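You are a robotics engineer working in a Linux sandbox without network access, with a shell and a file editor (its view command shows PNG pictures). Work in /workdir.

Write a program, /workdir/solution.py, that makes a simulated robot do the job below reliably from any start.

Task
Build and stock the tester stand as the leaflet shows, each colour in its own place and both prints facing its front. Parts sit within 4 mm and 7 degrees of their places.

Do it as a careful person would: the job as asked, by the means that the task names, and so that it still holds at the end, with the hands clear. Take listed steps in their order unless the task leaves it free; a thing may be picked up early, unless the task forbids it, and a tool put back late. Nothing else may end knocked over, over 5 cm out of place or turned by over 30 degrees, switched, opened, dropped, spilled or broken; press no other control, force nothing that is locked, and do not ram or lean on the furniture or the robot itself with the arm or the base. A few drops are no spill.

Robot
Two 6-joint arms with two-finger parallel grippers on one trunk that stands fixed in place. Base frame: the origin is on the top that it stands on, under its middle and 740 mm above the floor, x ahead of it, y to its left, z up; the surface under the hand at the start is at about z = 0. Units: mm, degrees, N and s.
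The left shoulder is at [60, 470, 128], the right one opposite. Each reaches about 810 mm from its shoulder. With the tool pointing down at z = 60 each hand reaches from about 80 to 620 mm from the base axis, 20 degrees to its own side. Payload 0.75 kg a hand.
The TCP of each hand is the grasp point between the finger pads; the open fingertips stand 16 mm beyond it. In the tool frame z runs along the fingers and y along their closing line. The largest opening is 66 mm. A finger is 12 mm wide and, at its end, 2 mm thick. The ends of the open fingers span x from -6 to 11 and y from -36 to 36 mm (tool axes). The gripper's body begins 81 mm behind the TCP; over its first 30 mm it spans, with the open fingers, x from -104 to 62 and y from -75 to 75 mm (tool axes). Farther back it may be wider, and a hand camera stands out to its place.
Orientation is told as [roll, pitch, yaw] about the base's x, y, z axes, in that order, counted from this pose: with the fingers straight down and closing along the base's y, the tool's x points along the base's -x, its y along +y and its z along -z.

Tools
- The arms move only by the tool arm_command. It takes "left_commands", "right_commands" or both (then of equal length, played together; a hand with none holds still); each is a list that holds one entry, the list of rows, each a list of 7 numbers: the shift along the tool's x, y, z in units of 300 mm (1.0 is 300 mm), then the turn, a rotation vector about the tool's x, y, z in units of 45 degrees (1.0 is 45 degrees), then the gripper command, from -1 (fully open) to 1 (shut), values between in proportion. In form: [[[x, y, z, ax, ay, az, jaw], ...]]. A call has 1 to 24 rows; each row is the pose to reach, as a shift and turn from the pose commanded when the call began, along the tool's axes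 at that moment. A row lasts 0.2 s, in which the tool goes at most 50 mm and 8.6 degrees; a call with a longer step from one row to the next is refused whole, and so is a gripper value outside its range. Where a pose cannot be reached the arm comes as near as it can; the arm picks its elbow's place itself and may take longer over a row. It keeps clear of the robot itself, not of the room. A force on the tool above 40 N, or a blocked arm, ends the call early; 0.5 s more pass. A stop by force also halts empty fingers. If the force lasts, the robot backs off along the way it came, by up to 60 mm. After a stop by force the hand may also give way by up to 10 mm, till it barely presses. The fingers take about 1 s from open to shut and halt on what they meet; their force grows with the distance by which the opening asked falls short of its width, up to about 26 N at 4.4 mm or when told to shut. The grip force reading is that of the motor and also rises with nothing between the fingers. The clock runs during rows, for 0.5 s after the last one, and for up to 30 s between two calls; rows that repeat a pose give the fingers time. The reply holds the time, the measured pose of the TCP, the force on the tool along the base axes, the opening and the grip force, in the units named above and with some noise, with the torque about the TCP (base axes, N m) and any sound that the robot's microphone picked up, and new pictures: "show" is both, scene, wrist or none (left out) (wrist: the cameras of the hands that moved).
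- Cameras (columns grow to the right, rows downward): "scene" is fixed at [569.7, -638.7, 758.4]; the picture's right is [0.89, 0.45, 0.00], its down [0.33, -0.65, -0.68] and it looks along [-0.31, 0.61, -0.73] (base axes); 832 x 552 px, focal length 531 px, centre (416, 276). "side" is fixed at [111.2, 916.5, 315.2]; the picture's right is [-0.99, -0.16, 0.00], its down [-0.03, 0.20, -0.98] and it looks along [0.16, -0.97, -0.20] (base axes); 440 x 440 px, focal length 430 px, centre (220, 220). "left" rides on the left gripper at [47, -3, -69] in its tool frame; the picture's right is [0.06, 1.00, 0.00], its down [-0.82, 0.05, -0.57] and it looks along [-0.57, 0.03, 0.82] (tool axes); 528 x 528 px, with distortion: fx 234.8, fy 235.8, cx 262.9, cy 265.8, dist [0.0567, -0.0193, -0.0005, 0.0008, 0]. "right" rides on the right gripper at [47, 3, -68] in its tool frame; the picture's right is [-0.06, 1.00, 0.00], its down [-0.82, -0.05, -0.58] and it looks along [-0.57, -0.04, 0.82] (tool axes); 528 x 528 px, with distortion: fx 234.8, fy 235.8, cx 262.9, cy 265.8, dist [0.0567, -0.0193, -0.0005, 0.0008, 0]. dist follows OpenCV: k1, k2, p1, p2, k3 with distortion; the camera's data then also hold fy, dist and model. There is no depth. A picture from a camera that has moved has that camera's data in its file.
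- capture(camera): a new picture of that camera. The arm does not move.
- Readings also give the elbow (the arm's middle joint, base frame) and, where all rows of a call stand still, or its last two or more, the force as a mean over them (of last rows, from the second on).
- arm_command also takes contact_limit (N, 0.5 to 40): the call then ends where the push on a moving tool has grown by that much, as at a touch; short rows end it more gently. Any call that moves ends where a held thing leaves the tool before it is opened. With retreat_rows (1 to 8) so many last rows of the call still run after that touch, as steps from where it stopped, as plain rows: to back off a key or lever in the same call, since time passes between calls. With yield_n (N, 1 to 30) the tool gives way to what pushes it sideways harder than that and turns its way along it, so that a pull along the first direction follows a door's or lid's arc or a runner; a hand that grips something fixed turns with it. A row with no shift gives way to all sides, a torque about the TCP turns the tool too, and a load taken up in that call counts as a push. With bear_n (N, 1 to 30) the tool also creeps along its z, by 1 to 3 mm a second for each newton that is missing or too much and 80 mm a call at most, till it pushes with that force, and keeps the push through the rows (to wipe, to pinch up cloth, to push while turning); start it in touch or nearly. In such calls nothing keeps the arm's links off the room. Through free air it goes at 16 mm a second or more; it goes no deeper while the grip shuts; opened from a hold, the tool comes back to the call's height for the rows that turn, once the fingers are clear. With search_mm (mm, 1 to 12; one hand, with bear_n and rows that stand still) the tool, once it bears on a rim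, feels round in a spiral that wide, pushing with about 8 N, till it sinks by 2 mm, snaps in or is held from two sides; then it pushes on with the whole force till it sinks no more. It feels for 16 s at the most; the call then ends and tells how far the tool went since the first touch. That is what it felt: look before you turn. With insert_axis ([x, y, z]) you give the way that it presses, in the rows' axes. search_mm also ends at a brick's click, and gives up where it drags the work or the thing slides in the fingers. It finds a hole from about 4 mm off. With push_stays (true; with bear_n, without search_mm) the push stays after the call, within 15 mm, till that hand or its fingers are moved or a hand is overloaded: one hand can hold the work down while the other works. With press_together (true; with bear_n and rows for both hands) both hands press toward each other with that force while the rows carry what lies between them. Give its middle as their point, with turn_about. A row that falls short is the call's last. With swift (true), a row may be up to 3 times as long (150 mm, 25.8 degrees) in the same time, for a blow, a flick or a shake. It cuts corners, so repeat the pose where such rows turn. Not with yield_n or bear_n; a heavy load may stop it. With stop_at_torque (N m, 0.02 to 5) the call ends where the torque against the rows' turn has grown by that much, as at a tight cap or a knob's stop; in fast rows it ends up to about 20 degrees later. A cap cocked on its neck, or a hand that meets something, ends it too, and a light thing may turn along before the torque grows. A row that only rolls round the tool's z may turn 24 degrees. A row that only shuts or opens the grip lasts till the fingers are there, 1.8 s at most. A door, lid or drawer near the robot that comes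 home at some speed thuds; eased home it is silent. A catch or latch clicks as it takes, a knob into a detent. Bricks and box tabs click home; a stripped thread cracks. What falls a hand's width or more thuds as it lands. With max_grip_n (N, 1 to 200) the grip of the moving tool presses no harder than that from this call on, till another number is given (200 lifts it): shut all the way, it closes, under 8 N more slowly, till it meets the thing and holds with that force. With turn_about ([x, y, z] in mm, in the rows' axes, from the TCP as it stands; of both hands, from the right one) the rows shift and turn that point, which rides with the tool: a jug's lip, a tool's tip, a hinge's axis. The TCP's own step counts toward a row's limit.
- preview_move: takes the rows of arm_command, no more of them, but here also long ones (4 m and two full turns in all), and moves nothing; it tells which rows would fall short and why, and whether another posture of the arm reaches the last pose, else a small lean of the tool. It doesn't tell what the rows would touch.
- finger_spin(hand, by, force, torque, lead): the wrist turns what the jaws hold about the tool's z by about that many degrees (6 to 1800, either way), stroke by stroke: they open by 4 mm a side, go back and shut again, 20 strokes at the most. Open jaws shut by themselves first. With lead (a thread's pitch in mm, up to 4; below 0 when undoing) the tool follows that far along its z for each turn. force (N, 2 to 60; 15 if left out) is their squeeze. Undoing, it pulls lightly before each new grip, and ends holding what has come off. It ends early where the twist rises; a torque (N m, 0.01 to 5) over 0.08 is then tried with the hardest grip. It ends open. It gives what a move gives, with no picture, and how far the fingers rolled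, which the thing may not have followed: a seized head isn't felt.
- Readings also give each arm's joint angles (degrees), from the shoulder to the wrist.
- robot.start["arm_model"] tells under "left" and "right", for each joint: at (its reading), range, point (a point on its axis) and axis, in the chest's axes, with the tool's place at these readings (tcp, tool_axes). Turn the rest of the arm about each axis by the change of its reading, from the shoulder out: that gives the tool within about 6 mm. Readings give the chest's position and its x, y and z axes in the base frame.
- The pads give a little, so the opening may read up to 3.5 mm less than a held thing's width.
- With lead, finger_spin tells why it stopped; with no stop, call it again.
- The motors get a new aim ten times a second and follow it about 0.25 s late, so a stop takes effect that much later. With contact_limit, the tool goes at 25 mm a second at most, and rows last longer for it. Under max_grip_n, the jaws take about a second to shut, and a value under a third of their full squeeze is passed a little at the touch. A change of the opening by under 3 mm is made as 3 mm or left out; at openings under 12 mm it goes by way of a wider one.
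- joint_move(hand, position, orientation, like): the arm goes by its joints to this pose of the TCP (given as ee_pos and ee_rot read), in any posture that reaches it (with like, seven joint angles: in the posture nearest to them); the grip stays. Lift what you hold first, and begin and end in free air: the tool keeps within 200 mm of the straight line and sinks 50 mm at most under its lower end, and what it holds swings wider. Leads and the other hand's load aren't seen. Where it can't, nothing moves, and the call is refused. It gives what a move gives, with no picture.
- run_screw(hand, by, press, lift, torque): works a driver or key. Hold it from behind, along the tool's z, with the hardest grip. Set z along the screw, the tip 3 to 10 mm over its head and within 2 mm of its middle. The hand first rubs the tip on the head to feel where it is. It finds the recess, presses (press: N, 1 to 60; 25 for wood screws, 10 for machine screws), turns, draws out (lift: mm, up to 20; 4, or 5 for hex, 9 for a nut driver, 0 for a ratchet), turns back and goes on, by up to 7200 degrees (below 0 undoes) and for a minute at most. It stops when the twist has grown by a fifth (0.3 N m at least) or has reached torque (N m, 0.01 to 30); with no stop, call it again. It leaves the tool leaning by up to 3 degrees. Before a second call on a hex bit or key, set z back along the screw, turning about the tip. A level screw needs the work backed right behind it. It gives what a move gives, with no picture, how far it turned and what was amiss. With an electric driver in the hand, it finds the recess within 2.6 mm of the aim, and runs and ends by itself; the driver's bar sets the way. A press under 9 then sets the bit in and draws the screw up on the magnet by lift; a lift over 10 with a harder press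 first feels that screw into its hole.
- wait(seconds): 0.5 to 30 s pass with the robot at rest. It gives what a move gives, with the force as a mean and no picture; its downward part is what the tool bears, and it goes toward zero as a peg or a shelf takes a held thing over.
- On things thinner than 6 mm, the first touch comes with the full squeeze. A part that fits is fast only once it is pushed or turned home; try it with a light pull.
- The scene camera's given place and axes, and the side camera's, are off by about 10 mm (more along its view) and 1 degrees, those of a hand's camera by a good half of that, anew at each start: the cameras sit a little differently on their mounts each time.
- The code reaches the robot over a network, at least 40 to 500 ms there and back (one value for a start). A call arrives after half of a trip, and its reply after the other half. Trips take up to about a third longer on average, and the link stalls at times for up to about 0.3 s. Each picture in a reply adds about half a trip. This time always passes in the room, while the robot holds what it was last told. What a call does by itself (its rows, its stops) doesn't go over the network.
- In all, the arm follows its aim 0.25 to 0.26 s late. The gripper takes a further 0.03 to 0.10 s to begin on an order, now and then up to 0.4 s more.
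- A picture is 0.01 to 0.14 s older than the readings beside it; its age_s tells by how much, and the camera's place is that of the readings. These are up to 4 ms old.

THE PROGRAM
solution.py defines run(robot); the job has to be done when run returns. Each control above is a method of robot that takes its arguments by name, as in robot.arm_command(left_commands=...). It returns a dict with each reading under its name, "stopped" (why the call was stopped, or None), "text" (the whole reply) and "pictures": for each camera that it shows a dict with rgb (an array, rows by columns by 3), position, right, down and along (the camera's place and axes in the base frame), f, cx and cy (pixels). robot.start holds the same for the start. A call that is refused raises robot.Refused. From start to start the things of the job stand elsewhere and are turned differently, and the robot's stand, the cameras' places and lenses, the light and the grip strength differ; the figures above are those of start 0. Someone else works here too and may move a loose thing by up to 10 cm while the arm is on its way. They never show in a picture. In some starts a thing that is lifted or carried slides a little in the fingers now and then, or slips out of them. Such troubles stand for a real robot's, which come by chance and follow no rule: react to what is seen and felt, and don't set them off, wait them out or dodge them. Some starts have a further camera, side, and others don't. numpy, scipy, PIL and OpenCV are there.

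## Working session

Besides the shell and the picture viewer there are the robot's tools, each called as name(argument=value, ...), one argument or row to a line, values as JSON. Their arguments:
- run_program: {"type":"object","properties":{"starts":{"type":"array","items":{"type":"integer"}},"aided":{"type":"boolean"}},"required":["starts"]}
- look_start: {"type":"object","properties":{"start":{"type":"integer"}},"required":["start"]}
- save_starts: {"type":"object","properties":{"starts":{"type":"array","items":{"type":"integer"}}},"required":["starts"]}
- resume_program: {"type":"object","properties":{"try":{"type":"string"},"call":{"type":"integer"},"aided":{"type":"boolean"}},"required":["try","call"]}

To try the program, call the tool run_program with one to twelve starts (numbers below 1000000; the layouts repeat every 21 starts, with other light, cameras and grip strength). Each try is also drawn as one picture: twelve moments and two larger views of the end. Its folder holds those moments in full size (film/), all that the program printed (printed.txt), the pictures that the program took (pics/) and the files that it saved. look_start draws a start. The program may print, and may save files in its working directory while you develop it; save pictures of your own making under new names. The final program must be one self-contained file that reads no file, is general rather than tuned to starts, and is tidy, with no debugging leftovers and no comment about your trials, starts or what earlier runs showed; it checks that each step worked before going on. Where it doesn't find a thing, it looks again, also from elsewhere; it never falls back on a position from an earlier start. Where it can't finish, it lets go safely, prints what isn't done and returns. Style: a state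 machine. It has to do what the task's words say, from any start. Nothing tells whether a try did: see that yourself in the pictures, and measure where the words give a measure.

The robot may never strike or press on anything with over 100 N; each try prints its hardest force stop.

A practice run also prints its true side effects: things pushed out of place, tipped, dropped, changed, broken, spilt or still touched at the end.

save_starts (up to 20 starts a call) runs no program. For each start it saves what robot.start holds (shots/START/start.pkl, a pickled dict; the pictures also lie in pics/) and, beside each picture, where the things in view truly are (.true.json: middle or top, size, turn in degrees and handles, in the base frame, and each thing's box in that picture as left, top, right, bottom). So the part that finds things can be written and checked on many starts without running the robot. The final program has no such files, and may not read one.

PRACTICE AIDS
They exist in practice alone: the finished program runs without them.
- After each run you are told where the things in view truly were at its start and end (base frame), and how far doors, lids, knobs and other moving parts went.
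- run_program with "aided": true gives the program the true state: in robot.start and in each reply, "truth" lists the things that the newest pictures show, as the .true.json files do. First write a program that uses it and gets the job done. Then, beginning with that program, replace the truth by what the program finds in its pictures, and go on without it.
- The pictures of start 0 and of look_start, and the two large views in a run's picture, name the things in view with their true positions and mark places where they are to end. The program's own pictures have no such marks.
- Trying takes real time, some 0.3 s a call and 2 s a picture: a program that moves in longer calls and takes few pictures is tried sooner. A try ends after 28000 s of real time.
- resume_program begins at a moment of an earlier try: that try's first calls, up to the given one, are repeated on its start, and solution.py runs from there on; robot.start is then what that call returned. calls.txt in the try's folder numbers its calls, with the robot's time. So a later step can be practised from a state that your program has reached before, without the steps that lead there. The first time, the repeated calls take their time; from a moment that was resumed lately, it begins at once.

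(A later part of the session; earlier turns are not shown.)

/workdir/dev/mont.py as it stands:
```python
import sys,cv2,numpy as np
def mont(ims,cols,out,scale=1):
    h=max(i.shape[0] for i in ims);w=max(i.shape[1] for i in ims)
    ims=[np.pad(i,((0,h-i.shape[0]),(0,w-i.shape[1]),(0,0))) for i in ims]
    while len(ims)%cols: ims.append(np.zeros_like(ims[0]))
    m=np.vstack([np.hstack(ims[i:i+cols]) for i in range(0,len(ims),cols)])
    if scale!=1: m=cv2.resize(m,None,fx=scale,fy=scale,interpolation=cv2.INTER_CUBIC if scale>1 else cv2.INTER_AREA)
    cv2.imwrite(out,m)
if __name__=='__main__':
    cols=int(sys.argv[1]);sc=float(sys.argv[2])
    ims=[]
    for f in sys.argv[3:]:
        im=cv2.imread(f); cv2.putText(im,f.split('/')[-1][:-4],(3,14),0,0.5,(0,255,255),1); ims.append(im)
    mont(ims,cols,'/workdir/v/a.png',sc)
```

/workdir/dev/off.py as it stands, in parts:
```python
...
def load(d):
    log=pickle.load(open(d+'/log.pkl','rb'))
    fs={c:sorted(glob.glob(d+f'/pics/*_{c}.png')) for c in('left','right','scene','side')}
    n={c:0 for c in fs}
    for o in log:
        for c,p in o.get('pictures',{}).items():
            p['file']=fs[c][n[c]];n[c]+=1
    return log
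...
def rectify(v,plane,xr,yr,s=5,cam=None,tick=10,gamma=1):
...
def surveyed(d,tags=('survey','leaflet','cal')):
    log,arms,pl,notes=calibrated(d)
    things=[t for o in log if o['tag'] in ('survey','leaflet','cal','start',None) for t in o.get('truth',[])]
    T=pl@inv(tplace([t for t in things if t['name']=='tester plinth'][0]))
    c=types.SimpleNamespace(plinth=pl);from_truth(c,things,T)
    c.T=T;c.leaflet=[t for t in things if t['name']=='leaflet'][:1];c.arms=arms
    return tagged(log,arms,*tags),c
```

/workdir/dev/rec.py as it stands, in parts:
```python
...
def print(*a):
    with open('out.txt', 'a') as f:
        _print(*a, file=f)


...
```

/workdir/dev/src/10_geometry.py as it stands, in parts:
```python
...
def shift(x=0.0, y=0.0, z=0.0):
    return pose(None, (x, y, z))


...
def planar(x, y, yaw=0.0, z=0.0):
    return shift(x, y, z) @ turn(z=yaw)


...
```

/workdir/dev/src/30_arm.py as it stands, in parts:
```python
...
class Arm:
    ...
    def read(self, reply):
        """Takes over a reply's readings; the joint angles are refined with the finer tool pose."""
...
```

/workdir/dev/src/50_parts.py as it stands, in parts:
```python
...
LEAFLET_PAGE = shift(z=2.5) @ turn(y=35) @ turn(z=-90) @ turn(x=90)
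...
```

```bash
cd /workdir && cat dev/src/65_survey.py dev/src/70_cell.py dev/src/80_transfer.py dev/exp10.py
```

```text
# ---------------------------------------------------------------- finding the kit in several views

TABLE = ((-60, 640), (-570, 430))
LIPSTICK_TINTS = dict(beige=(-0.03, 0.05, 0.04), pink=(0.0, 0.42, 0.52), orange=(-0.45, 0.63, -0.47),
                      red=(-0.68, 1.0, 0.35), purple=(-0.52, 0.38, 0.92), brown=(-0.92, 0.25, -0.02))
POT_TINTS = dict(green=(-0.16, -0.62, -0.06), yellow=(0.0, -0.05, -0.58), blue=(-0.1, -0.58, 0.7))
DECK_TINT, RACK_TINT = (-0.14, 0.56, 0.54), (-0.18, -0.22, 0.38)


def tint_distance(tints, reference):
    return norm((tints - reference) * [0.45, 1, 1])


def likeness(reference, width=0.18):
    return lambda tints: np.exp(-0.5 * (tint_distance(tints, reference) / width) ** 2)


def darkness(tints):
    return np.clip((-tints[..., 0] - 0.35) / 0.5, 0, 1)


def evidence_map(views, grid, judge, occluders):
    """What the views together say of each grid point, from 0 to 1; nearer views count for more."""
    total, weight = 0.0, 0.25
    for view in views:
        tints, valid = view.tints_at(grid, occluders)
        distance = norm(grid - view.camera[:3, 3])
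        worth = valid * (distance < 650) * (300 / np.maximum(distance, 200)) ** 2
        total, weight = total + worth * judge(tints), weight + worth
    return total / weight


def spots(evidence, grid, radius, count, occluders):
    """The places of the most distinct round patches of evidence that lie outside the solids."""
    cell = grid[0, 1, 0] - grid[0, 0, 0]
    scores = (cv2.GaussianBlur(evidence, (0, 0), 0.5 * radius / cell) - cv2.GaussianBlur(evidence, (0, 0), 2 * radius / cell))
    for solid in occluders:
        scores[solid.distance(grid) < 0.5 * radius] = 0
    found = []
    while len(found) < count and scores.max() > 0.06:
        point = grid[np.unravel_index(scores.argmax(), scores.shape)]
        found.append(planar(*point[:2]))
        scores[norm(grid - point) < 2 * radius] = 0
    return found


def best_views(views, model, place, occluders, count):
    """The views that show most of the model's edges, and show them largest."""
    def worth(view):
        camera = view.camera
        edges = visible_edges(model, camera, place, occluders)
        valid = view.colours_at(apply(place, edges[:, :3]), camera)[1] if len(edges) else np.zeros(0)
        share = valid.sum() / len(model(apply(inv(place), camera[:3, 3])))
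        return (share > 0.4) * share ** 2 / max(norm(camera[:3, 3] - place[:3, 3]), 200)
    rated = sorted(((worth(view), view) for view in views), key=lambda pair: -pair[0])
    return [view for value, view in rated[:count] if value > 0.35 * rated[0][0]]


def fit_standing(views, model, guesses, mm, degrees, occluders, reaches=(8, 5, 3, 2)):
    """Fits a thing that stands level to the best of the views. Returns its place and how clearly it shows there."""
    def fit(view, guess, mm, degrees, reaches):
        return match_edges(view, view.camera, model, guess, leeway(view.camera, guess, mm, degrees, (1, 0.25)), reaches, occluders)

    views = best_views(views, model, guesses[0], occluders, 4)
    if not views:
        return guesses[0], 0.0
    height = guesses[0][2, 3]
    first = max((fit(view, guess, mm, degrees, reaches) for view in views[:2] for guess in guesses), key=lambda match: match.clarity)
    place = levelled(first.place, height)
    matches = [fit(view, place, 1.5, degrees / 3, (4, 3, 2)) for view in views]
    clarities = np.array([match.clarity for match in matches])
    mean = np.average([untwist(inv(place) @ match.place) for match in matches], 0, clarities ** 3 + 1e-9)
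    return levelled(place @ twist(mean), height), clarities.mean()


def stocked_rack_edges(eye):
    parts = [(solid.at(RACK_PLACES[name]), kind, RACK_PLACES[name]) for name, kind in RACK_KINDS.items() for solid in kind.solids]
    edges = np.vstack([placed_edges(kind.edges(apply(inv(RACK_PLACES[name]), eye), None), RACK_PLACES[name])
                       for name, kind in RACK_KINDS.items()])
    edges = np.vstack([rack_edges(eye), edges[edges[:, 2] > 18]])
    return edges[~np.any([solid.hides(eye, edges[:, :3], -1.0) for solid, _, _ in parts], 0)]


def find_rack(views, occluders):
    grid = ground_grid(*TABLE, 16, 5)
    evidence = evidence_map(views, grid, likeness(RACK_TINT), occluders) - 0.15
    guess = best_placements(evidence, grid, rectangle(220, 195, 20), np.arange(0, 180, 5), 1)[0]
    place, clarity = max((fit_standing(views, stocked_rack_edges, [guess @ planar(x, 0, yaw) for x in (0, 12, -12)], 10, 4,
                                       occluders, (16, 10, 6, 3, 2)) for yaw in (0, 90, 180, 270)), key=lambda fit: fit[1])
    return place, clarity


def find_deck(views, occluders):
    grid = ground_grid(*TABLE, 20, 4)
    evidence = evidence_map(views, grid, likeness(DECK_TINT), occluders) - 0.15
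    guesses = best_placements(evidence, grid, rectangle(232, 56, 12), np.arange(0, 180, 3), 2)
    model = Part("deck", DECK, None).edges
    return max((fit_standing(views, model, [shift(z=14) @ guess], 6, 3, occluders, (12, 8, 5, 3, 2)) for guess in guesses),
               key=lambda fit: fit[1])


def find_leaflet(views):
    shifts = ground_grid((360, 600), (-160, 200), 0, 4).reshape(-1, 3)
    edges = leaflet_edges(None)[::2]
    near = sorted(views, key=lambda view: norm(view.camera[:3, 3] - [430, -120, 250]))[:8]
    yaws = np.arange(-9, 10, 3)
    scores = np.array([sum(np.maximum(edge_scores(view, placed_edges(edges, turn(z=yaw)), shifts, 3), 0) for view in near) for yaw in yaws])
    guesses = [planar(*shifts[row.argmax(), :2], yaw) for row, yaw in zip(scores, yaws)]
    guesses = [guesses[k] for k in np.argsort(-scores.max(1))[:3]]
    return fit_standing(views, leaflet_edges, guesses, 5, 2, ())


def find_pot(views, colour, occluders, area=TABLE):
    grid = ground_grid(*area, 25, 4)
    evidence = evidence_map(views, grid, likeness(POT_TINTS[colour]), occluders)
    model = Part("pot", POT, None, colour).edges
    fits = [fit_standing(views, model, [guess], 5, 0.1, occluders) for guess in spots(evidence, grid, 20, 2, occluders)]
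    return max(fits, key=lambda fit: fit[1], default=(None, 0))


def lipstick_tint(views, place, occluders):
    points = apply(place, [(x, y, z) for x in (-3, 3) for y in (-3, 3) for z in (42, 52, 62, 70)])
    near = [view for view in views if norm(view.camera[:3, 3] - points[0]) < 500]
    seen = [tints[valid] for tints, valid in (view.tints_at(points, occluders) for view in near) if valid.any()]
    return np.median(np.vstack(seen), 0) if seen else np.full(3, 9.0)


def find_lipsticks(views, occluders, area=TABLE):
    """All that looks like a standing lipstick: its place, how clearly it shows, and its cap's tint."""
    grid = ground_grid(*area, 7, 3)
    evidence = evidence_map(views, grid, darkness, occluders)
    model = Part("lipstick", LIPSTICK, None).edges
    found = []
    for guess in spots(evidence, grid, 10, 20, occluders):
        place, clarity = fit_standing(views, model, [guess @ turn(z=yaw) for yaw in (0, 30, 60)], 5, 15, occluders)
        found.append((place, clarity, lipstick_tint(views, place, occluders)))
    return found


# ---------------------------------------------------------------- the two arms in their room

POST = block(90, 90, 0, 700, is_round=True)
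UNSEEN = [block(700, 1300, 0, 80, 300), block(330, 700, 0, 145, 300, 440),
          *(solid.at(planar(425, y, 0)) for solid in LEAFLET_SOLIDS for y in (-100, 300, 700))]


class Cell:
    """Both arms, what stands around them, and safe travel among it."""

    def __init__(self, robot):
        self.robot = robot
        self.arms = [Arm(robot, "left"), Arm(robot, "right")]
        self.fixtures = {"post": [POST], "unseen": UNSEEN}
        self.plinth = None
        self.parts = []

    def other(self, arm):
        return self.arms[arm is self.arms[0]]

    def obstacles(self, arm, ignored=()):
        """What this arm has to keep clear of; without an arm, all but the robot."""
        solids = [solid for group in self.fixtures.values() for solid in group]
        if arm is not None:
            solids += arm_solids(self.other(arm))
            ignored = (*ignored, arm.held)
        if self.plinth is not None:
            solids.append(PLINTH_BLOCK.at(self.plinth))
        return solids + [solid for part in self.parts if part not in ignored for solid in part.solids()]

    def skin(self, arm):
        if arm.held is None:
            return hand_skin(arm.opening)
        carried = arm.held.kind.skin
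        return np.vstack([hand_skin(arm.held.kind.width), with_room(apply(inv(arm.grip), carried[:, :3]), carried[:, 3])])

    def travel(self, arm, goal):
        """Takes the arm through free air to these joint readings."""
        skin, solids = self.skin(arm), self.obstacles(arm)
        path = plan_path(arm, goal, skin, solids, 12) or plan_path(arm, goal, skin, solids, 3)
        if path is None:
            raise Setback("no free way for the %s arm" % arm.name)
        before = path[-2] if len(path) > 1 else arm.q
        if arm.follow(path):
            raise Setback("the %s arm was stopped on its way" % arm.name)
        arm.learn_bias(before)

    def park(self, arm):
        goal = arm.joints(pose(TOOL_DOWN, arm.chain.shoulder * [0, 0.92, 0] + [280, 0, 230]))
        if abs(goal - arm.q)[:3].max() > 3 * DEG:
            self.travel(arm, goal)

    def free(self, arm, tools, room=15.0):
        """Those of the tool poses that the arm reaches with room to spare."""
        tools = tools[arm.reaches(tools)]
        if not len(tools):
            return tools
        return tools[arm_clearance(arm, arm.joints(tools), self.skin(arm), self.obstacles(arm)) >= room]

    def nearest(self, arm, tools):
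        """The joint readings of the tool pose that takes the least travel and the least bent wrist."""
        q = arm.joints(tools)
        return q[(abs(q - arm.q) @ [2, 2, 2, 1, 1, 0.4] + abs(q[:, 3])).argmin()]

    def find_mounts(self):
        for arm in self.arms:
            mount = find_mount(View(self.robot.start["pictures"][arm.name], arm))
            for x in (260, 200, 320):
                if mount is None:
                    self.travel(arm, arm.joints(pose(TOOL_DOWN, (x, arm.chain.shoulder[1] * 0.6, 230))))
                    mount = find_mount(arm.look())
            if mount is None:
                raise Setback("the %s camera does not show the fingers" % arm.name)
            arm.rough_mount = mount

    def first_sight_of_plinth(self, arm):
        for x, y in ((270, 20), (340, 20), (190, 20), (270, 120), (270, -80)):
            tools = self.free(arm, viewpoints(arm, (x, y, 0), (340,), attitudes((-30, 0, 30), (0,), (-20, -10, 0, 10, 20))))
            if len(tools):
                self.travel(arm, self.nearest(arm, tools))
                view = arm.look()
                match = find_plinth(view)
                if match:
                    return view, match
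        raise Setback("the plinth is not to be seen")

    def calibrate(self):
        """Learns where each hand truly is by looking at the plinth from many postures."""
        sightings = []
        for arm in self.arms:
            self.park(self.other(arm))
            view, match = self.first_sight_of_plinth(arm)
            sightings.append((view, inv(view.camera) @ match.place, match.covariance))
            self.plinth = calibrate(self.arms, sightings, levelled(match.place))[0]
            tools = self.free(arm, viewpoints(arm, self.plinth[:3, 3], (215, 270), attitudes(
                range(-180, 180, 20), (-30, -15, 0, 15, 30), (-25, 0, 25))), 22)
            for goal in sorted(informative(arm, tools, 8), key=lambda q: q[5]):
                self.travel(arm, goal)
                view = arm.look()
                match = find_plinth(view)
                if match:
                    sightings.append((view, inv(view.camera) @ match.place, match.covariance))
                    self.plinth, misses = calibrate(self.arms, sightings, self.plinth)
            print(arm.name, misses.round(1))

    def view_of(self, arm, target, distances, orientations, room=15.0):
        """A picture of the target from the handiest of these viewpoints, or None if none is to be had."""
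        tools = self.free(arm, viewpoints(arm, target, distances, orientations), room)
        if not len(tools):
            return None
        self.travel(arm, self.nearest(arm, tools))
        return arm.look()


# ---------------------------------------------------------------- choosing a grip

STAND_OFF = 45.0


def station_costs(cell, arm, part, place, opening, rise, backing):
    """For each grip of the part at this place: how awkward it is, infinite where it can't be had."""
    kind = part.kind
    tools = place @ kind.grips
    stations = np.array([tools, shift(z=rise) @ tools, shift(z=-4) @ tools, tools @ shift(z=-backing)])
    costs = np.full(len(tools), np.inf)
    usable = arm.reaches(stations.reshape(-1, 4, 4)).reshape(4, -1).all(0)
    if usable.any():
        solids = cell.obstacles(None, (part,)) + [solid.at(place) for solid in kind.solids]
        q = arm.joints(stations[:, usable].reshape(-1, 4, 4)).reshape(4, -1, 6)
        room = np.min([arm_clearance(arm, angles, hand_skin(opening), solids[:-len(kind.solids)]) for angles in q[[0, 3]]], 0)
        body = hand_skin(opening)[hand_skin(opening)[:, 2] < -55]
        room = np.minimum(room, clearance(tools[usable], body, solids[-len(kind.solids):]))
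        strain = (np.maximum(0, 45 - q[:, :, 2].min(0) / DEG) / 12) ** 2 + (np.maximum(0, 35 - q[:, :, 4].min(0) / DEG) / 12) ** 2
        strain += (q[0, :, 3] / DEG / 45) ** 2 + (np.maximum(0, abs(q[0, :, 5]) / DEG - 150) / 12) ** 2
        costs[usable] = np.where(room > -0.5, strain + (np.maximum(0, 5 - room) / 2) ** 2, np.inf)
    return costs


def best_transfer(cell, part, goal, arms):
    """The least awkward way to take the part to the goal: its cost, the arm, the grip and the part's pose there."""
    kind, options = part.kind, [(np.inf, None, None, None)]
    for arm in arms:
        taking = kind.grip_costs + station_costs(cell, arm, part, part.place, kind.width + 2 * kind.margin, kind.lift, STAND_OFF)
        if np.isfinite(taking).any():
            leaving = station_costs(cell, arm, part, goal, kind.width + 2 * kind.slack, kind.depth + 12, 20)
            costs = taking + leaving[kind.turned_grips]
            turning, grip = np.unravel_index(costs.argmin(), costs.shape)
            options.append((costs.min(), arm, kind.grips[grip], goal @ turn(z=kind.symmetries[turning])))
    return min(options, key=lambda option: option[0])
def now(arm,part,T):
    ts=[t for t in arm.reply.get('truth',[]) if t['name']==part.name]
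    if not ts: return None
    return min(ts,key=lambda t:norm(apply(T,t['centre'])-apply(part.place,(0,0,part.kind.solids[0].half[2]))))
def tru(arm,part,T):
    t=now(arm,part,T)
    return t and (t['centre'],t['yaw'],t['tilt'],t['foot_top_z'])
def tw(T): return untwist(T)/np.repeat([1,DEG],3)
_lb=Arm.learn_bias
def lb(self,before,rate=.7):
    note('lead',arm=self.name,before=before,q=self.q,aim=self.aim,bias=self.bias.copy(),held=self.held is not None,load=self.chain.load(self.q))
    _lb(self,before,rate)
Arm.learn_bias=lb
def sink(arm,held,top,goal,k):
    point=inv(held)[:3,3]
    left=lambda:(inv(goal)@arm.tool()@inv(held))[2,3]
    aim=arm.q+arm.bias+np.clip(arm.aim-arm.q-arm.bias,-.3*arm.FRICTION,.3*arm.FRICTION)
    aim[1]=arm.raised_by_shoulder(arm.q,point,max(k.depth-6.5,0)-left())[1]+arm.bias[1]+arm.FRICTION[1]
    arm.play(list(np.linspace(arm.aim,aim,6)[1:])+[aim])
    out=[];stuck=0;asked=k.depth-6.5
    half=max(k.solids[0].half[:2])
    while True:
        r=left();e=tw(inv(goal)@arm.tool()@inv(held));out.append('%.1f(%d|%.1f,%.1f)'%(r,stuck,e[0],e[1]))
        if r<1.0 or stuck>=4: break
        stuck=stuck+1 if r>asked+3 else 0
        asked=max(r-9,-3.5)
        share=np.clip((r-5)/(k.depth-5),0,1)
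        base=shift(z=asked)@goal@twist(share*untwist(inv(goal)@top))
        if stuck:
            a=.5+.5*stuck;b=min(a/half/DEG,1.5) if k is not POT else 0
            offs=[planar(a*np.cos(t),a*np.sin(t),b*np.sin(1.5*t)) for t in np.arange(1,7)*np.pi/3+stuck]+[np.eye(4)]
            st=arm.follow(arm.joints(np.array([base@o@held for o in offs])),rest=1)
        else: st=arm.glide(base@held,5,rest=1)
        if st: out.append('STOP');break
    print(' sink',*out,tw(inv(goal)@arm.tool()@inv(held)))
    return left()
def glide(arm,goal):
    before=arm.q
    if arm.glide(goal): print('STOPPED');return
    arm.learn_bias(before)
def watch(arm,T,c,seen):
    for t in arm.reply.get('truth',[]):
        if t['name'] in seen and t['name']!='side panel' and not (arm.held and arm.held.name==t['name']):
            u=seen[t['name']]
            if norm(np.array(u['centre'])-t['centre'])>6 or abs(u['tilt']-t['tilt'])>5:
                print('  CHANGE',TAG['tag'],len(LOG),t['name'],u['centre'],u['yaw'],'->',t['centre'],t['yaw'],t['tilt'],'tcp',arm.tool()[:3,3].round())
                for p in c.parts:
                    if p.name==t['name'] and p is not TAG.get('part') and t['tilt']<5: p.place=T@tplace(t)
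        seen[t['name']]=t
def run(robot):
    c=Cell(robot);L,R=c.arms
    for a in c.arms: a.take_control()
    c.find_mounts();TAG['tag']='cal';c.calibrate()
    note('cal',cals=[a.calibration for a in c.arms],mounts=[a.rough_mount for a in c.arms],plinth=c.plinth)
    things=[t for o in LOG for t in o.get('truth',[])]
    T=c.plinth@inv(tplace([t for t in things if t['name']=='tester plinth'][0]));note('T',T=T)
    from_truth(c,things,T);seated=[];seen={t['name']:t for t in things}
    def look(arm):
        v=arm.look();watch(arm,T,c,seen);return v
    for part in c.parts:
      k=part.kind;TAG['part']=part
      for attempt in range(4):
        cost,arm,grip,goal=best_transfer(c,part,c.plinth@part.seat,c.arms)
        if not np.isfinite(cost): print(part.name,'no way');break
        print('==',part.name,arm.name,round(cost,1),'tilt',round(np.arctan2(-grip[2,0],-grip[2,2])/DEG),apply(grip,PINCH).round(),'call',len(LOG))
        c.park(c.other(arm))
        arm.opening=k.width+2*k.margin
        TAG['tag']='pre '+part.name
        c.travel(arm,arm.joints(part.place@grip@shift(z=-STAND_OFF-10)))
        gone=False
        for back in (STAND_OFF+10,{PANEL:36}.get(k,26),0):
            if back<40: glide(arm,part.place@grip@shift(z=-back));ok=arm.settle(part.place@grip@shift(z=-back),PINCH,1.2,2,1,5)
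            v=look(arm)
            m=match_edges(v,v.camera,part.edges,part.place,leeway(v.camera,part.place,*((3,3) if back>40 else (1,1)),(.5,.2)),(10,7,5,3,2,2) if back>40 else (5,3,2,2),c.obstacles(arm,(part,)))
            print(' pre',tw(inv(part.place)@m.place),round(m.support,2),m.count)
            t=now(arm,part,T)
            note('pre',name=part.name,guess=part.place,fit=m.place,grip=grip,back=back,truth=t,arm=arm.name)
            if not t or norm((T@tplace(t))[:2,3]-part.place[:2,3])>8:
                if not t: glide(arm,arm.tool()@shift(z=-90));look(arm);t=now(arm,part,T)
                print(' MOVED',t and t['centre']);gone=True
                if t: part.place=T@tplace(t)
                break
            if m.support>.6 and back and (k is not PANEL or norm(tw(inv(part.place)@m.place)[:2])<1.5): part.place=levelled(m.place,part.place[2,3])
        if gone: glide(arm,arm.tool()@shift(z=-50));continue
        g=part.place@grip
        arm.set_opening(0,7)
        err=tw(inv(g@shift(*PINCH))@arm.tool()@shift(*PINCH))
        print(' shut gap',arm.gap,ok,err)
        grip=grip0=grip@shift(*PINCH)@shift(err[0],0,err[2])@turn(y=err[4])@shift(*-PINCH)
        arm.held,arm.grip=part,grip
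        TAG['tag']='lift '+part.name
        arm.glide(shift(z=k.lift+4)@arm.tool())
        def hand(what):
            v=look(arm);part.place=arm.tool()@inv(grip0)
            t=now(arm,part,T);mid=(0,0,sum(t['foot_top_z'])/2-t['foot_top_z'][0]) if t else 0
            d=(apply(T,t['centre'])-apply(part.place,mid)) if t else np.zeros(3)
            note(what,name=part.name,grip=grip0,plinth=c.plinth,goal=goal,truth=t,off=d,arm=arm.name)
            print(' hand',what,'gap',arm.gap,t and (t['tilt'],d.round(1)))
            if 3<-d[2]<25 and abs(-d[2]-(arm.grip[2,3]-grip0[2,3]))>2.5: arm.grip=shift(z=-d[2])@grip0;print('  SLID')
            return v
        def lost():
            if arm.gap>k.width-4: return False
            print('LOST',tru(arm,part,T));arm.held=None;TAG['tag']='lost'
            return True
        hand('lift')
        if not lost():
          TAG['tag']='over '+part.name
          rel=inv(c.plinth)@goal
          c.travel(arm,arm.joints(shift(z=k.depth+24)@goal@arm.grip))
          r=99
          for tries in range(3):
            for stage in range(2):
              v=hand('over' if stage==0 else 'hover')
              if lost(): break
              grip=arm.grip;point=inv(grip)[:3,3];part.place=arm.tool()@inv(grip)
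              occ=[s for p in c.parts for s in p.solids()]
              pm=match_edges(v,v.camera,plinth_edges,c.plinth,leeway(v.camera,c.plinth,2,.5,(1,.3)),(8,5,3,2,2),occ)
              print(' target',tw(inv(goal)@pm.place@rel),round(pm.support,2),pm.count)
              goal=pm.place@rel;top=goal
              if k is LIPSTICK:
                d=c.parts[2];dm=match_edges(v,v.camera,d.edges,pm.place@d.seat,spread((1.5,1,.5),(.5,.3,.5)),(6,4,3,2,2),[s for p in c.parts if p is not d for s in p.solids()])
                top=dm.place@inv(d.seat)@rel;print(' deck',tw(inv(goal)@top),round(dm.support,2),dm.count)
              entry=shift(z=k.depth-1)@top@grip
              hover=arm.tool(arm.raised_by_shoulder(arm.joints(entry),point,6))
              if stage==0: glide(arm,shift(z=8)@hover);glide(arm,hover)
              n=len(LOG);ok=arm.settle(hover,point,(1.5,.7)[stage],2,(.8,.45)[stage],8)
              TAG['tag']='hover '+part.name
            if arm.held is None: break
            print(' hover',ok,len(LOG)-n,arm.error(hover,point)/np.repeat([1,DEG],3))
            r=sink(arm,grip,top,goal,k)
            TAG['tag']='seated '+part.name;hand('seated');r=(inv(goal)@arm.tool()@inv(arm.grip))[2,3]
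            if r<3 or lost(): break
            arm.relax();arm.glide(shift(z=k.depth+16)@top@arm.grip)
          else: print('FAILED');return
        if arm.held is None:
            glide(arm,shift(z=40)@arm.tool());arm.set_opening(66);look(arm)
            t=now(arm,part,T);print(' lies',t)
            if t and t['tilt']<5: part.place=T@tplace(t);continue
            if t: part.place=T@planar(*t['centre'][:2],0,-60)
            if k in(PANEL,DECK): return
            break
        arm.relax()
        arm.set_opening(k.width+2*k.slack,6);arm.held=None;part.place=goal;seen.pop(part.name,0)
        arm.glide(arm.tool()@shift(z=-STAND_OFF))
        TAG['tag']='done '+part.name;v=look(arm)
        seated.append((part,rel))
        pm=match_edges(v,v.camera,plinth_edges,c.plinth,leeway(v.camera,c.plinth,2,.5,(1,.3)),(8,5,3,2,2),[s for p in c.parts for s in p.solids()])
        if pm.support>.8 and pm.count>80: c.plinth=levelled(pm.place)
        for p,r in seated: p.place=c.plinth@r
        t=now(arm,part,T);tp=[t for t in arm.reply['truth'] if t['name']=='tester plinth']
        note('done',name=part.name,place=part.place,plinth=c.plinth,truth=t,arm=arm.name)
        print(' done',t and tp and (apply(inv(tplace(tp[0])),tplace(t)[:3,3])-part.seat[:3,3],t['yaw']-tp[0]['yaw'],t['tilt']),tp and (tp[0]['centre'],tp[0]['yaw']))
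        break
      else: return
      if not np.isfinite(cost) and k in(PANEL,DECK): return
    c.park(L);c.park(R)
```

```bash
cd /workdir && cat dev/off.py dev/rec.py dev/truthy.py dev/t_det.py dev/exp6.py; ls runs; ls v | head -5
```

```text
import sys,pickle,glob,json,time,types
sys.path.insert(0,'/workdir/dev')
exec(''.join(open(f).read() for f in sorted(glob.glob('/workdir/dev/src/*.py'))))
from mont import mont
np.set_printoptions(suppress=True,linewidth=220,precision=2)
def load(d):
    log=pickle.load(open(d+'/log.pkl','rb'))
    fs={c:sorted(glob.glob(d+f'/pics/*_{c}.png')) for c in('left','right','scene','side')}
    n={c:0 for c in fs}
    for o in log:
        for c,p in o.get('pictures',{}).items():
            p['file']=fs[c][n[c]];n[c]+=1
    return log
def mkarms(start): 
    r=types.SimpleNamespace(start=start);return [Arm(r,'left'),Arm(r,'right')]
def mkview(o,arm):
    p=dict(o['pictures'][arm.name])
    if 'rgb' not in p: p['rgb']=cv2.imread(p['file'])[:,:,::-1]
    arm.read(o);v=View(p,arm);v.file=p.get('file','');v.rgb=p['rgb'];return v
def draw(v,items=(),scale=1,gain=1.0,mask=False):
    im=cv2.convertScaleAbs(np.ascontiguousarray(v.rgb[:,:,::-1]),alpha=gain)
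    if mask: im[cv2.morphologyEx(v.usable,cv2.MORPH_GRADIENT,np.ones((2,2),'u1'))>0]=(255,255,0)
    im=cv2.resize(im,None,fx=scale,fy=scale,interpolation=cv2.INTER_CUBIC)
    for model,place,*rest in items:
        cam=rest[0] if rest else v.camera
        e=model(apply(inv(place),cam[:3,3]))
        for u in v.project(apply(inv(cam)@place,e[:,:3])):
            u=((u+.5)*scale-.5).round().astype(int)
            if 0<=u[0]<im.shape[1] and 0<=u[1]<im.shape[0]: im[u[1]:u[1]+1+(scale>1),u[0]:u[0]+1+(scale>1)]=(0,255,0)
    cv2.putText(im,getattr(v,'file','')[-13:-4],(3,14),0,0.5,(0,255,255),1)
    return im
def tw(T): return untwist(T)/np.repeat([1,DEG],3)
def mounted(start):
    arms=mkarms(start)
    for a in arms: a.rough_mount=find_mount(mkview(start,a))
    return arms
def truth(o,name): return [t for t in o['truth'] if t['name']==name]
class EndOfLog(Exception): pass
class Replay:
    Refused=RuntimeError
    def __init__(s,d,quiet=False): s.log=load(d);s.i=0;s.start=s._get(0);s.quiet=quiet
    def _get(s,i):
        o=dict(s.log[i]);o['pictures']={c:dict(p,rgb=cv2.imread(p['file'])[:,:,::-1]) for c,p in o['pictures'].items()};return o
    def __getattr__(s,name):
        def call(**kw):
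            s.i+=1
            if s.i>=len(s.log): raise EndOfLog()
            if s.log[s.i]['call']!=name or s.log[s.i]['args'].get('show')!=kw.get('show'): raise EndOfLog('diverged at %d'%s.i)
            return s._get(s.i)
        return call
def calibrated(d):
    log=load(d);notes=pickle.load(open(d+'/notes.pkl','rb'));arms=mkarms(log[0]);n=[n for n in notes if n['kind']=='cal'][-1]
    for a,c,m in zip(arms,n['cals'],n['mounts']): a.calibration=np.r_[c,np.zeros(21-len(c))];a.rough_mount=m
    return log,arms,n['plinth'],notes
def tagged(log,arms,*tags): return [mkview(o,a) for o in log if o['tag'] in tags for a in arms if a.name in o['pictures']]
def rectify(v,plane,xr,yr,s=5,cam=None,tick=10,gamma=1):
    cam=v.camera if cam is None else cam
    x,y=np.meshgrid(np.arange(xr[0],xr[1],1/s),np.arange(yr[1],yr[0],-1/s))
    u=v.project(apply(inv(cam)@plane,np.stack([x,y,0*x],-1))).astype('f4')
    im=cv2.remap(np.ascontiguousarray(v.rgb[:,:,::-1]),u,None,cv2.INTER_CUBIC);im=(255*(im/255.)**gamma).astype('u1')
    for a in range(-300,300,tick):
        if xr[0]<a<xr[1]:
            c=int(round((a-xr[0])*s));im[::6,c]=(0,255,0);cv2.putText(im,str(a),(c+1,10),0,.35,(0,255,255))
        if yr[0]<a<yr[1]:
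            r=int(round((yr[1]-a)*s));im[r,::6]=(0,255,0);cv2.putText(im,str(a),(1,r-1),0,.35,(0,255,255))
    return im
XZ=turn(x=90);YZ=turn(z=90)@turn(x=90)

def kind_of(name):
    return PANEL if 'panel' in name else DECK if 'deck' in name else LIPSTICK if 'lipstick' in name else POT if 'pot' in name else HEADER if 'header' in name else STRIP
def part_of(name,place=None): return Part(name,kind_of(name),place,name.split()[0])
def noted(d,*kinds):
    log,arms,pl,notes=calibrated(d);T=[n['T'] for n in notes if n['kind']=='T']
    for n in notes:
        if n['kind'] in kinds:
            a=arms[n['arm']=='right'];n['T']=T and T[0];n['run']=d
            yield n,(lambda a=a,n=n:mkview(log[n['at']],a)),a
def tplace(t): return planar(t['centre'][0],t['centre'][1],t['yaw'],t['foot_top_z'][0])
exec(open('/workdir/dev/truthy.py').read())
def surveyed(d,tags=('survey','leaflet','cal')):
    log,arms,pl,notes=calibrated(d)
    things=[t for o in log if o['tag'] in ('survey','leaflet','cal','start',None) for t in o.get('truth',[])]
    T=pl@inv(tplace([t for t in things if t['name']=='tester plinth'][0]))
    c=types.SimpleNamespace(plinth=pl);from_truth(c,things,T)
    c.T=T;c.leaflet=[t for t in things if t['name']=='leaflet'][:1];c.arms=arms
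    return tagged(log,arms,*tags),c


# ---- dev only: recording
import pickle, time, traceback
LOG = []
TAG = {}


class Recorder:
    def __init__(self, robot):
        self._robot, self.start, self.Refused = robot, robot.start, robot.Refused
        self._keep(robot.start, 'start', {})

    def _keep(self, o, name, kw):
        d = {k: v for k, v in o.items() if k != 'pictures'}
        d['pictures'] = {c: {a: b for a, b in p.items() if a != 'rgb'} for c, p in o.get('pictures', {}).items()}
        d.update(call=name, args=kw, tag=TAG.get('tag'))
        LOG.append(d)

    def __getattr__(self, name):
        def call(**kw):
            o = getattr(self._robot, name)(**kw)
            self._keep(o, name, kw)
            return o
        return call


NOTES = []


def note(kind, **kw):
    NOTES.append(dict(kind=kind, at=len(LOG) - 1, **kw))


_run = run
_print = print


def print(*a):
    with open('out.txt', 'a') as f:
        _print(*a, file=f)


def run(robot):
    np.set_printoptions(suppress=True, linewidth=220, precision=2)
    t0 = time.process_time()
    try:
        _run(Recorder(robot))
    except Exception:
        print(traceback.format_exc())
        _print(traceback.format_exc()[-300:])
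    _print('calls', len(LOG), 'pictures', sum(len(o['pictures']) for o in LOG), 'cpu', round(time.process_time() - t0), 't', LOG[-1].get('t'))
    pickle.dump(LOG, open('log.pkl', 'wb'))
    pickle.dump(NOTES, open('notes.pkl', 'wb'))


# ---- dev only: world from truth
ORDER=['beige','pink','orange','red','purple','brown'];POTS=['green','yellow','blue']
def tplace(t): return planar(t['centre'][0],t['centre'][1],t['yaw'],t['foot_top_z'][0])
def from_truth(c,things,T=np.eye(4),leaflet=None):
    by={}
    for t in things:
        if not any(u['centre']==t['centre'] for u in by.get(t['name'],[])): by.setdefault(t['name'],[]).append(t)
    P=lambda n,i=0:T@tplace(by[n][i])
    parts=[]
    def add(name,kind,place,seat,colour=None):
        p=Part(name,kind,place,colour);p.seat=seat;parts.append(p)
    for i in(0,1): add('side panel',PANEL,P('side panel',i),shift((-1,1)[i]*PANEL_X,ROW_Y,SLOT_FLOOR))
    add('lipstick deck',DECK,P('lipstick deck'),shift(0,ROW_Y,DECK_LEVEL))
    for n,x in zip(ORDER,LIPSTICK_X): add(n+' lipstick',LIPSTICK,P(n+' lipstick'),shift(x,ROW_Y,LIPSTICK_FLOOR),n)
    for n,x in zip(POTS,POT_X): add(n+' balm pot',POT,P(n+' balm pot'),shift(x,POT_Y,POT_FLOOR),n)
    add('header card',HEADER,P('header card'),shift(0,HEADER_Y,SLOT_FLOOR))
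    add('front strip',STRIP,P('front strip'),shift(0,STRIP_Y,STRIP_FLOOR))
    c.parts=parts
    if c.plinth is None: c.plinth=P('tester plinth')
    rack=P('header card')@inv(RACK_PLACES['header card'])
    if leaflet is None: leaflet=by.get('leaflet',[None])[0]
    c.fixtures={'post':[POST],'rack':[RACK_BLOCK.at(rack)],'rest':[s.at(P('lipstick deck')) for s in REST_SOLIDS],'beyond':[block(500,400,0,145,400,640)]}
    if leaflet: c.fixtures['leaflet']=[s.at(T@planar(leaflet['centre'][0]-96,leaflet['centre'][1],leaflet['yaw']+90)) for s in LEAFLET_SOLIDS]
exec(open('/workdir/dev/off.py').read())
POSTS=[POST]
for d in sorted(glob.glob(sys.argv[1])):
    if d.endswith('011_start4'): continue
    V,c=surveyed(d);t0=time.time();P={p.name:p for p in c.parts}
    occ=[POST,PLINTH_BLOCK.at(c.plinth)]
    def err(a,b,sym=360): e=tw(inv(a)@b);return '%.1f %.1f %.1f'%(e[0],e[1],(yaw_of(inv(a)@b)+sym/2)%sym-sym/2)
    lf,cl=find_leaflet(V);t=c.leaflet and c.leaflet[0]
    print(d,'leaflet',t and err(c.T@planar(t['centre'][0],t['centre'][1],t['yaw']+90)@shift(-96),lf),'%.2f'%cl,'%.1fs'%(time.time()-t0),end=' | ');t0=time.time()
    occ+=[s.at(lf) for s in LEAFLET_SOLIDS]
    r,cl=find_rack(V,occ);print('rack',err(P['header card'].place@inv(RACK_PLACES['header card']),r),'%.2f'%cl,'%.1fs'%(time.time()-t0),end=' | ');t0=time.time()
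    occ+=[RACK_BLOCK.at(r)]+[s.at(r@RACK_PLACES[n]) for n,k in RACK_KINDS.items() for s in k.solids]
    k,cl=find_deck(V,occ);print('deck',err(P['lipstick deck'].place,k,180),'%.2f'%cl,'%.1fs'%(time.time()-t0));t0=time.time()
    occ+=[s.at(k) for s in REST_SOLIDS+list(DECK.solids)]
    for col in POTS:
        k,cl=find_pot(V,col,occ);print('   ',col,k is not None and err(P[col+' balm pot'].place,k,1),'%.2f'%cl,end='')
        if k is not None: occ+=[s.at(k) for s in POT.solids]
    print(' %.1fs'%(time.time()-t0));t0=time.time()
    F=find_lipsticks(V,occ);out=[]
    for k,cl,tint in F:
        p=min((p for p in c.parts if p.kind is LIPSTICK),key=lambda p:norm(p.place[:2,3]-k[:2,3]))
        ds={n:tint_distance(tint,r) for n,r in LIPSTICK_TINTS.items()};n=min(ds,key=ds.get)
        out.append('%s[%s] %.2f %s %.2f'%(p.colour,err(p.place,k,90),cl,'ok' if n==p.colour else n,ds[n]) if norm(p.place[:2,3]-k[:2,3])<12 else 'x(%d,%d) %.2f %.2f'%(*k[:2,3],cl,ds[n]))
    print('    ','; '.join(out),'%.1fs'%(time.time()-t0))
def run(robot):
    c=Cell(robot);L,R=c.arms
    c.find_mounts();TAG['tag']='cal';c.calibrate()
    note('cal',cals=[a.calibration for a in c.arms],mounts=[a.rough_mount for a in c.arms],plinth=c.plinth)
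    TAG['tag']='survey'
    def sweep(a,spots):
        for x,y,d in spots:
            for att in (attitudes([0],[0]),attitudes((-20,0,20),(-12,0,12),(-12,0,12)),attitudes((-30,0,30),(-25,0,25),(-25,0,25))):
                if c.view_of(a,(x,y,0),(d,),att): break
            else: print('none',x,y)
    sweep(R,[(100,-110,330),(270,-130,330),(440,-130,330),(550,-230,330),(500,-380,330),(370,-390,330),(230,-390,330),(80,-300,330)])
    TAG['tag']='leaflet'
    if not c.view_of(R,(520,-110,50),(280,),attitudes((0,20),(-25,))): print('no leaflet view')
    TAG['tag']='survey'
    c.park(R)
    sweep(L,[(90,130,330),(220,230,340),(350,230,340),(470,100,330)])
003_start13
004_start13
005_start13
005_start17
006_start34
007_start13
008_start13
009_start17
010_start17
011_start0
011_start1
011_start11
011_start14
011_start15
011_start4
011_start5
011_start8
012_start4
013_start12
013_start4
014_start12
014_start13
014_start4
015_start12
015_start13
015_start4
016_start13
017_start1
017_start12
017_start17
017_start4
a.png
b.png
c.png
sc0.png
sc1.png
```

View /workdir/start0/pics/000_scene.png

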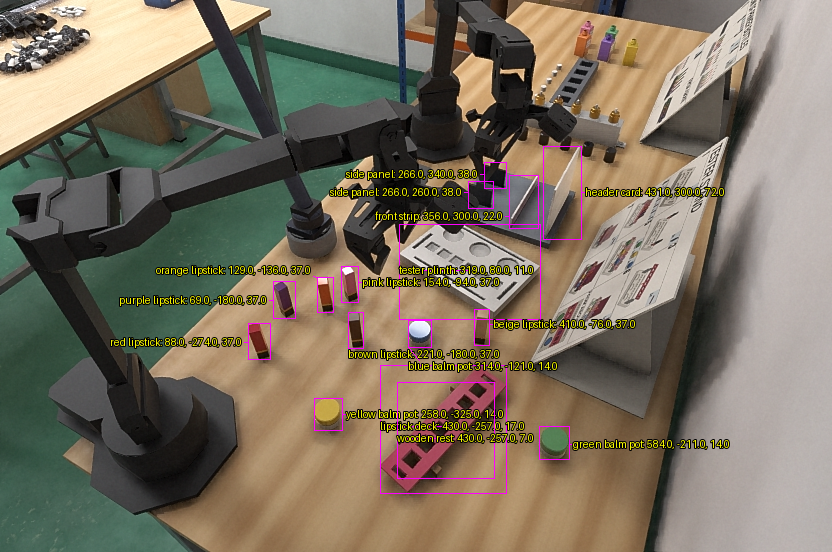

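```bash
cd /workdir && cat > dev/t_x.py <<'E'
exec(open('/workdir/dev/off.py').read())
fs=[]
for d in sorted(glob.glob('runs/011_*')):
    if d.endswith('start4'): continue
    log=load(d)
    f=[p['file'] for o in log if o['tag']=='leaflet' for p in o['pictures'].values()]
    print(d,len(f),[ (t['centre'],t['yaw']) for o in log for t in o.get('truth',[]) if t['name']=='leaflet'][:1])
    fs+=f[:1]
print(fs)
open('/tmp/fs','w').write(' '.join(fs))
E
python3 dev/t_x.py; python3 dev/mont.py 3 0.9 $(cat /tmp/fs); cat dev/mont.py
```

```text
runs/011_start0 1 [([611.0, 113.0, 133.0], -93.0)]
runs/011_start1 1 [([538.0, -24.0, 133.0], -89.0)]
runs/011_start11 1 [([531.0, 56.0, 133.0], -92.0)]
runs/011_start14 1 [([532.0, 38.0, 133.0], -91.0)]
runs/011_start15 1 [([572.0, -20.0, 133.0], -88.0)]
runs/011_start5 1 [([619.0, -131.0, 133.0], -94.0)]
runs/011_start8 1 [([606.0, -56.0, 133.0], -89.0)]
['runs/011_start0/pics/082_right.png', 'runs/011_start1/pics/078_right.png', 'runs/011_start11/pics/078_right.png', 'runs/011_start14/pics/087_right.png', 'runs/011_start15/pics/079_right.png', 'runs/011_start5/pics/078_right.png', 'runs/011_start8/pics/078_right.png']
import sys,cv2,numpy as np
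def mont(ims,cols,out,scale=1):
    h=max(i.shape[0] for i in ims);w=max(i.shape[1] for i in ims)
    ims=[np.pad(i,((0,h-i.shape[0]),(0,w-i.shape[1]),(0,0))) for i in ims]
    while len(ims)%cols: ims.append(np.zeros_like(ims[0]))
    m=np.vstack([np.hstack(ims[i:i+cols]) for i in range(0,len(ims),cols)])
    if scale!=1: m=cv2.resize(m,None,fx=scale,fy=scale,interpolation=cv2.INTER_CUBIC if scale>1 else cv2.INTER_AREA)
    cv2.imwrite(out,m)
if __name__=='__main__':
    cols=int(sys.argv[1]);sc=float(sys.argv[2])
    ims=[]
    for f in sys.argv[3:]:
        im=cv2.imread(f); cv2.putText(im,f.split('/')[-1][:-4],(3,14),0,0.5,(0,255,255),1); ims.append(im)
    mont(ims,cols,'/workdir/v/a.png',sc)
```

View /workdir/v/a.png

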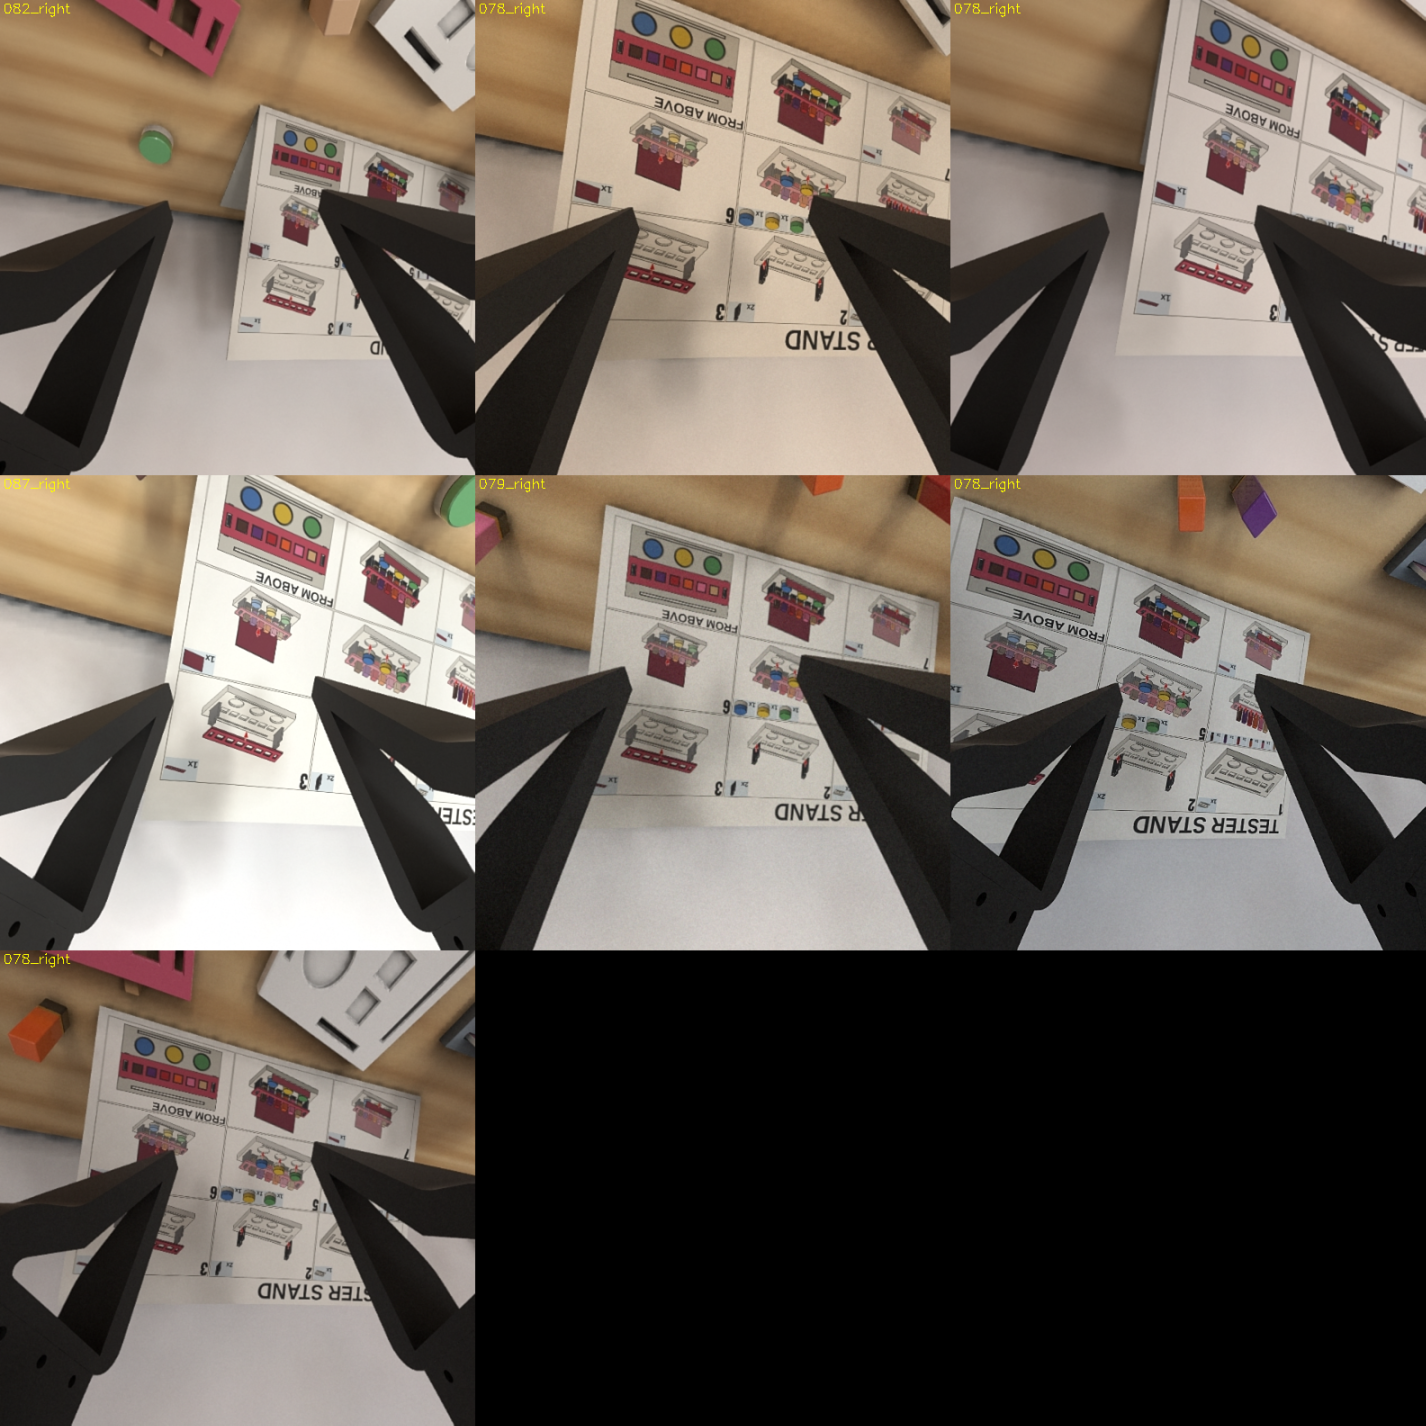

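```bash
cd /workdir && cat > dev/t_x.py <<'E'
exec(open('/workdir/dev/off.py').read())
ims=[]
for d in sorted(glob.glob('runs/011_*')):
    if d.endswith('start4'): continue
    V,c=surveyed(d,('leaflet',));t=c.leaflet[0]
    P=c.T@planar(t['centre'][0],t['centre'][1],t['yaw']+90)@shift(-96)
    print(t)
    ims.append(rectify(V[0],P@LEAFLET_PAGE,(0,240),(-20,140),2.2,tick=20))
mont(ims[:6],3,'v/a.png')
E
python3 dev/t_x.py | head -2
```

```text
{'name': 'leaflet', 'centre': [611.0, 113.0, 133.0], 'size': [420.0, 193.0, 265.0], 'yaw': -93.0, 'tilt': 0, 'foot_top_z': [0.0, 265.0]}
{'name': 'leaflet', 'centre': [538.0, -24.0, 133.0], 'size': [420.0, 193.0, 265.0], 'yaw': -89.0, 'tilt': 0, 'foot_top_z': [0.0, 265.0]}
```

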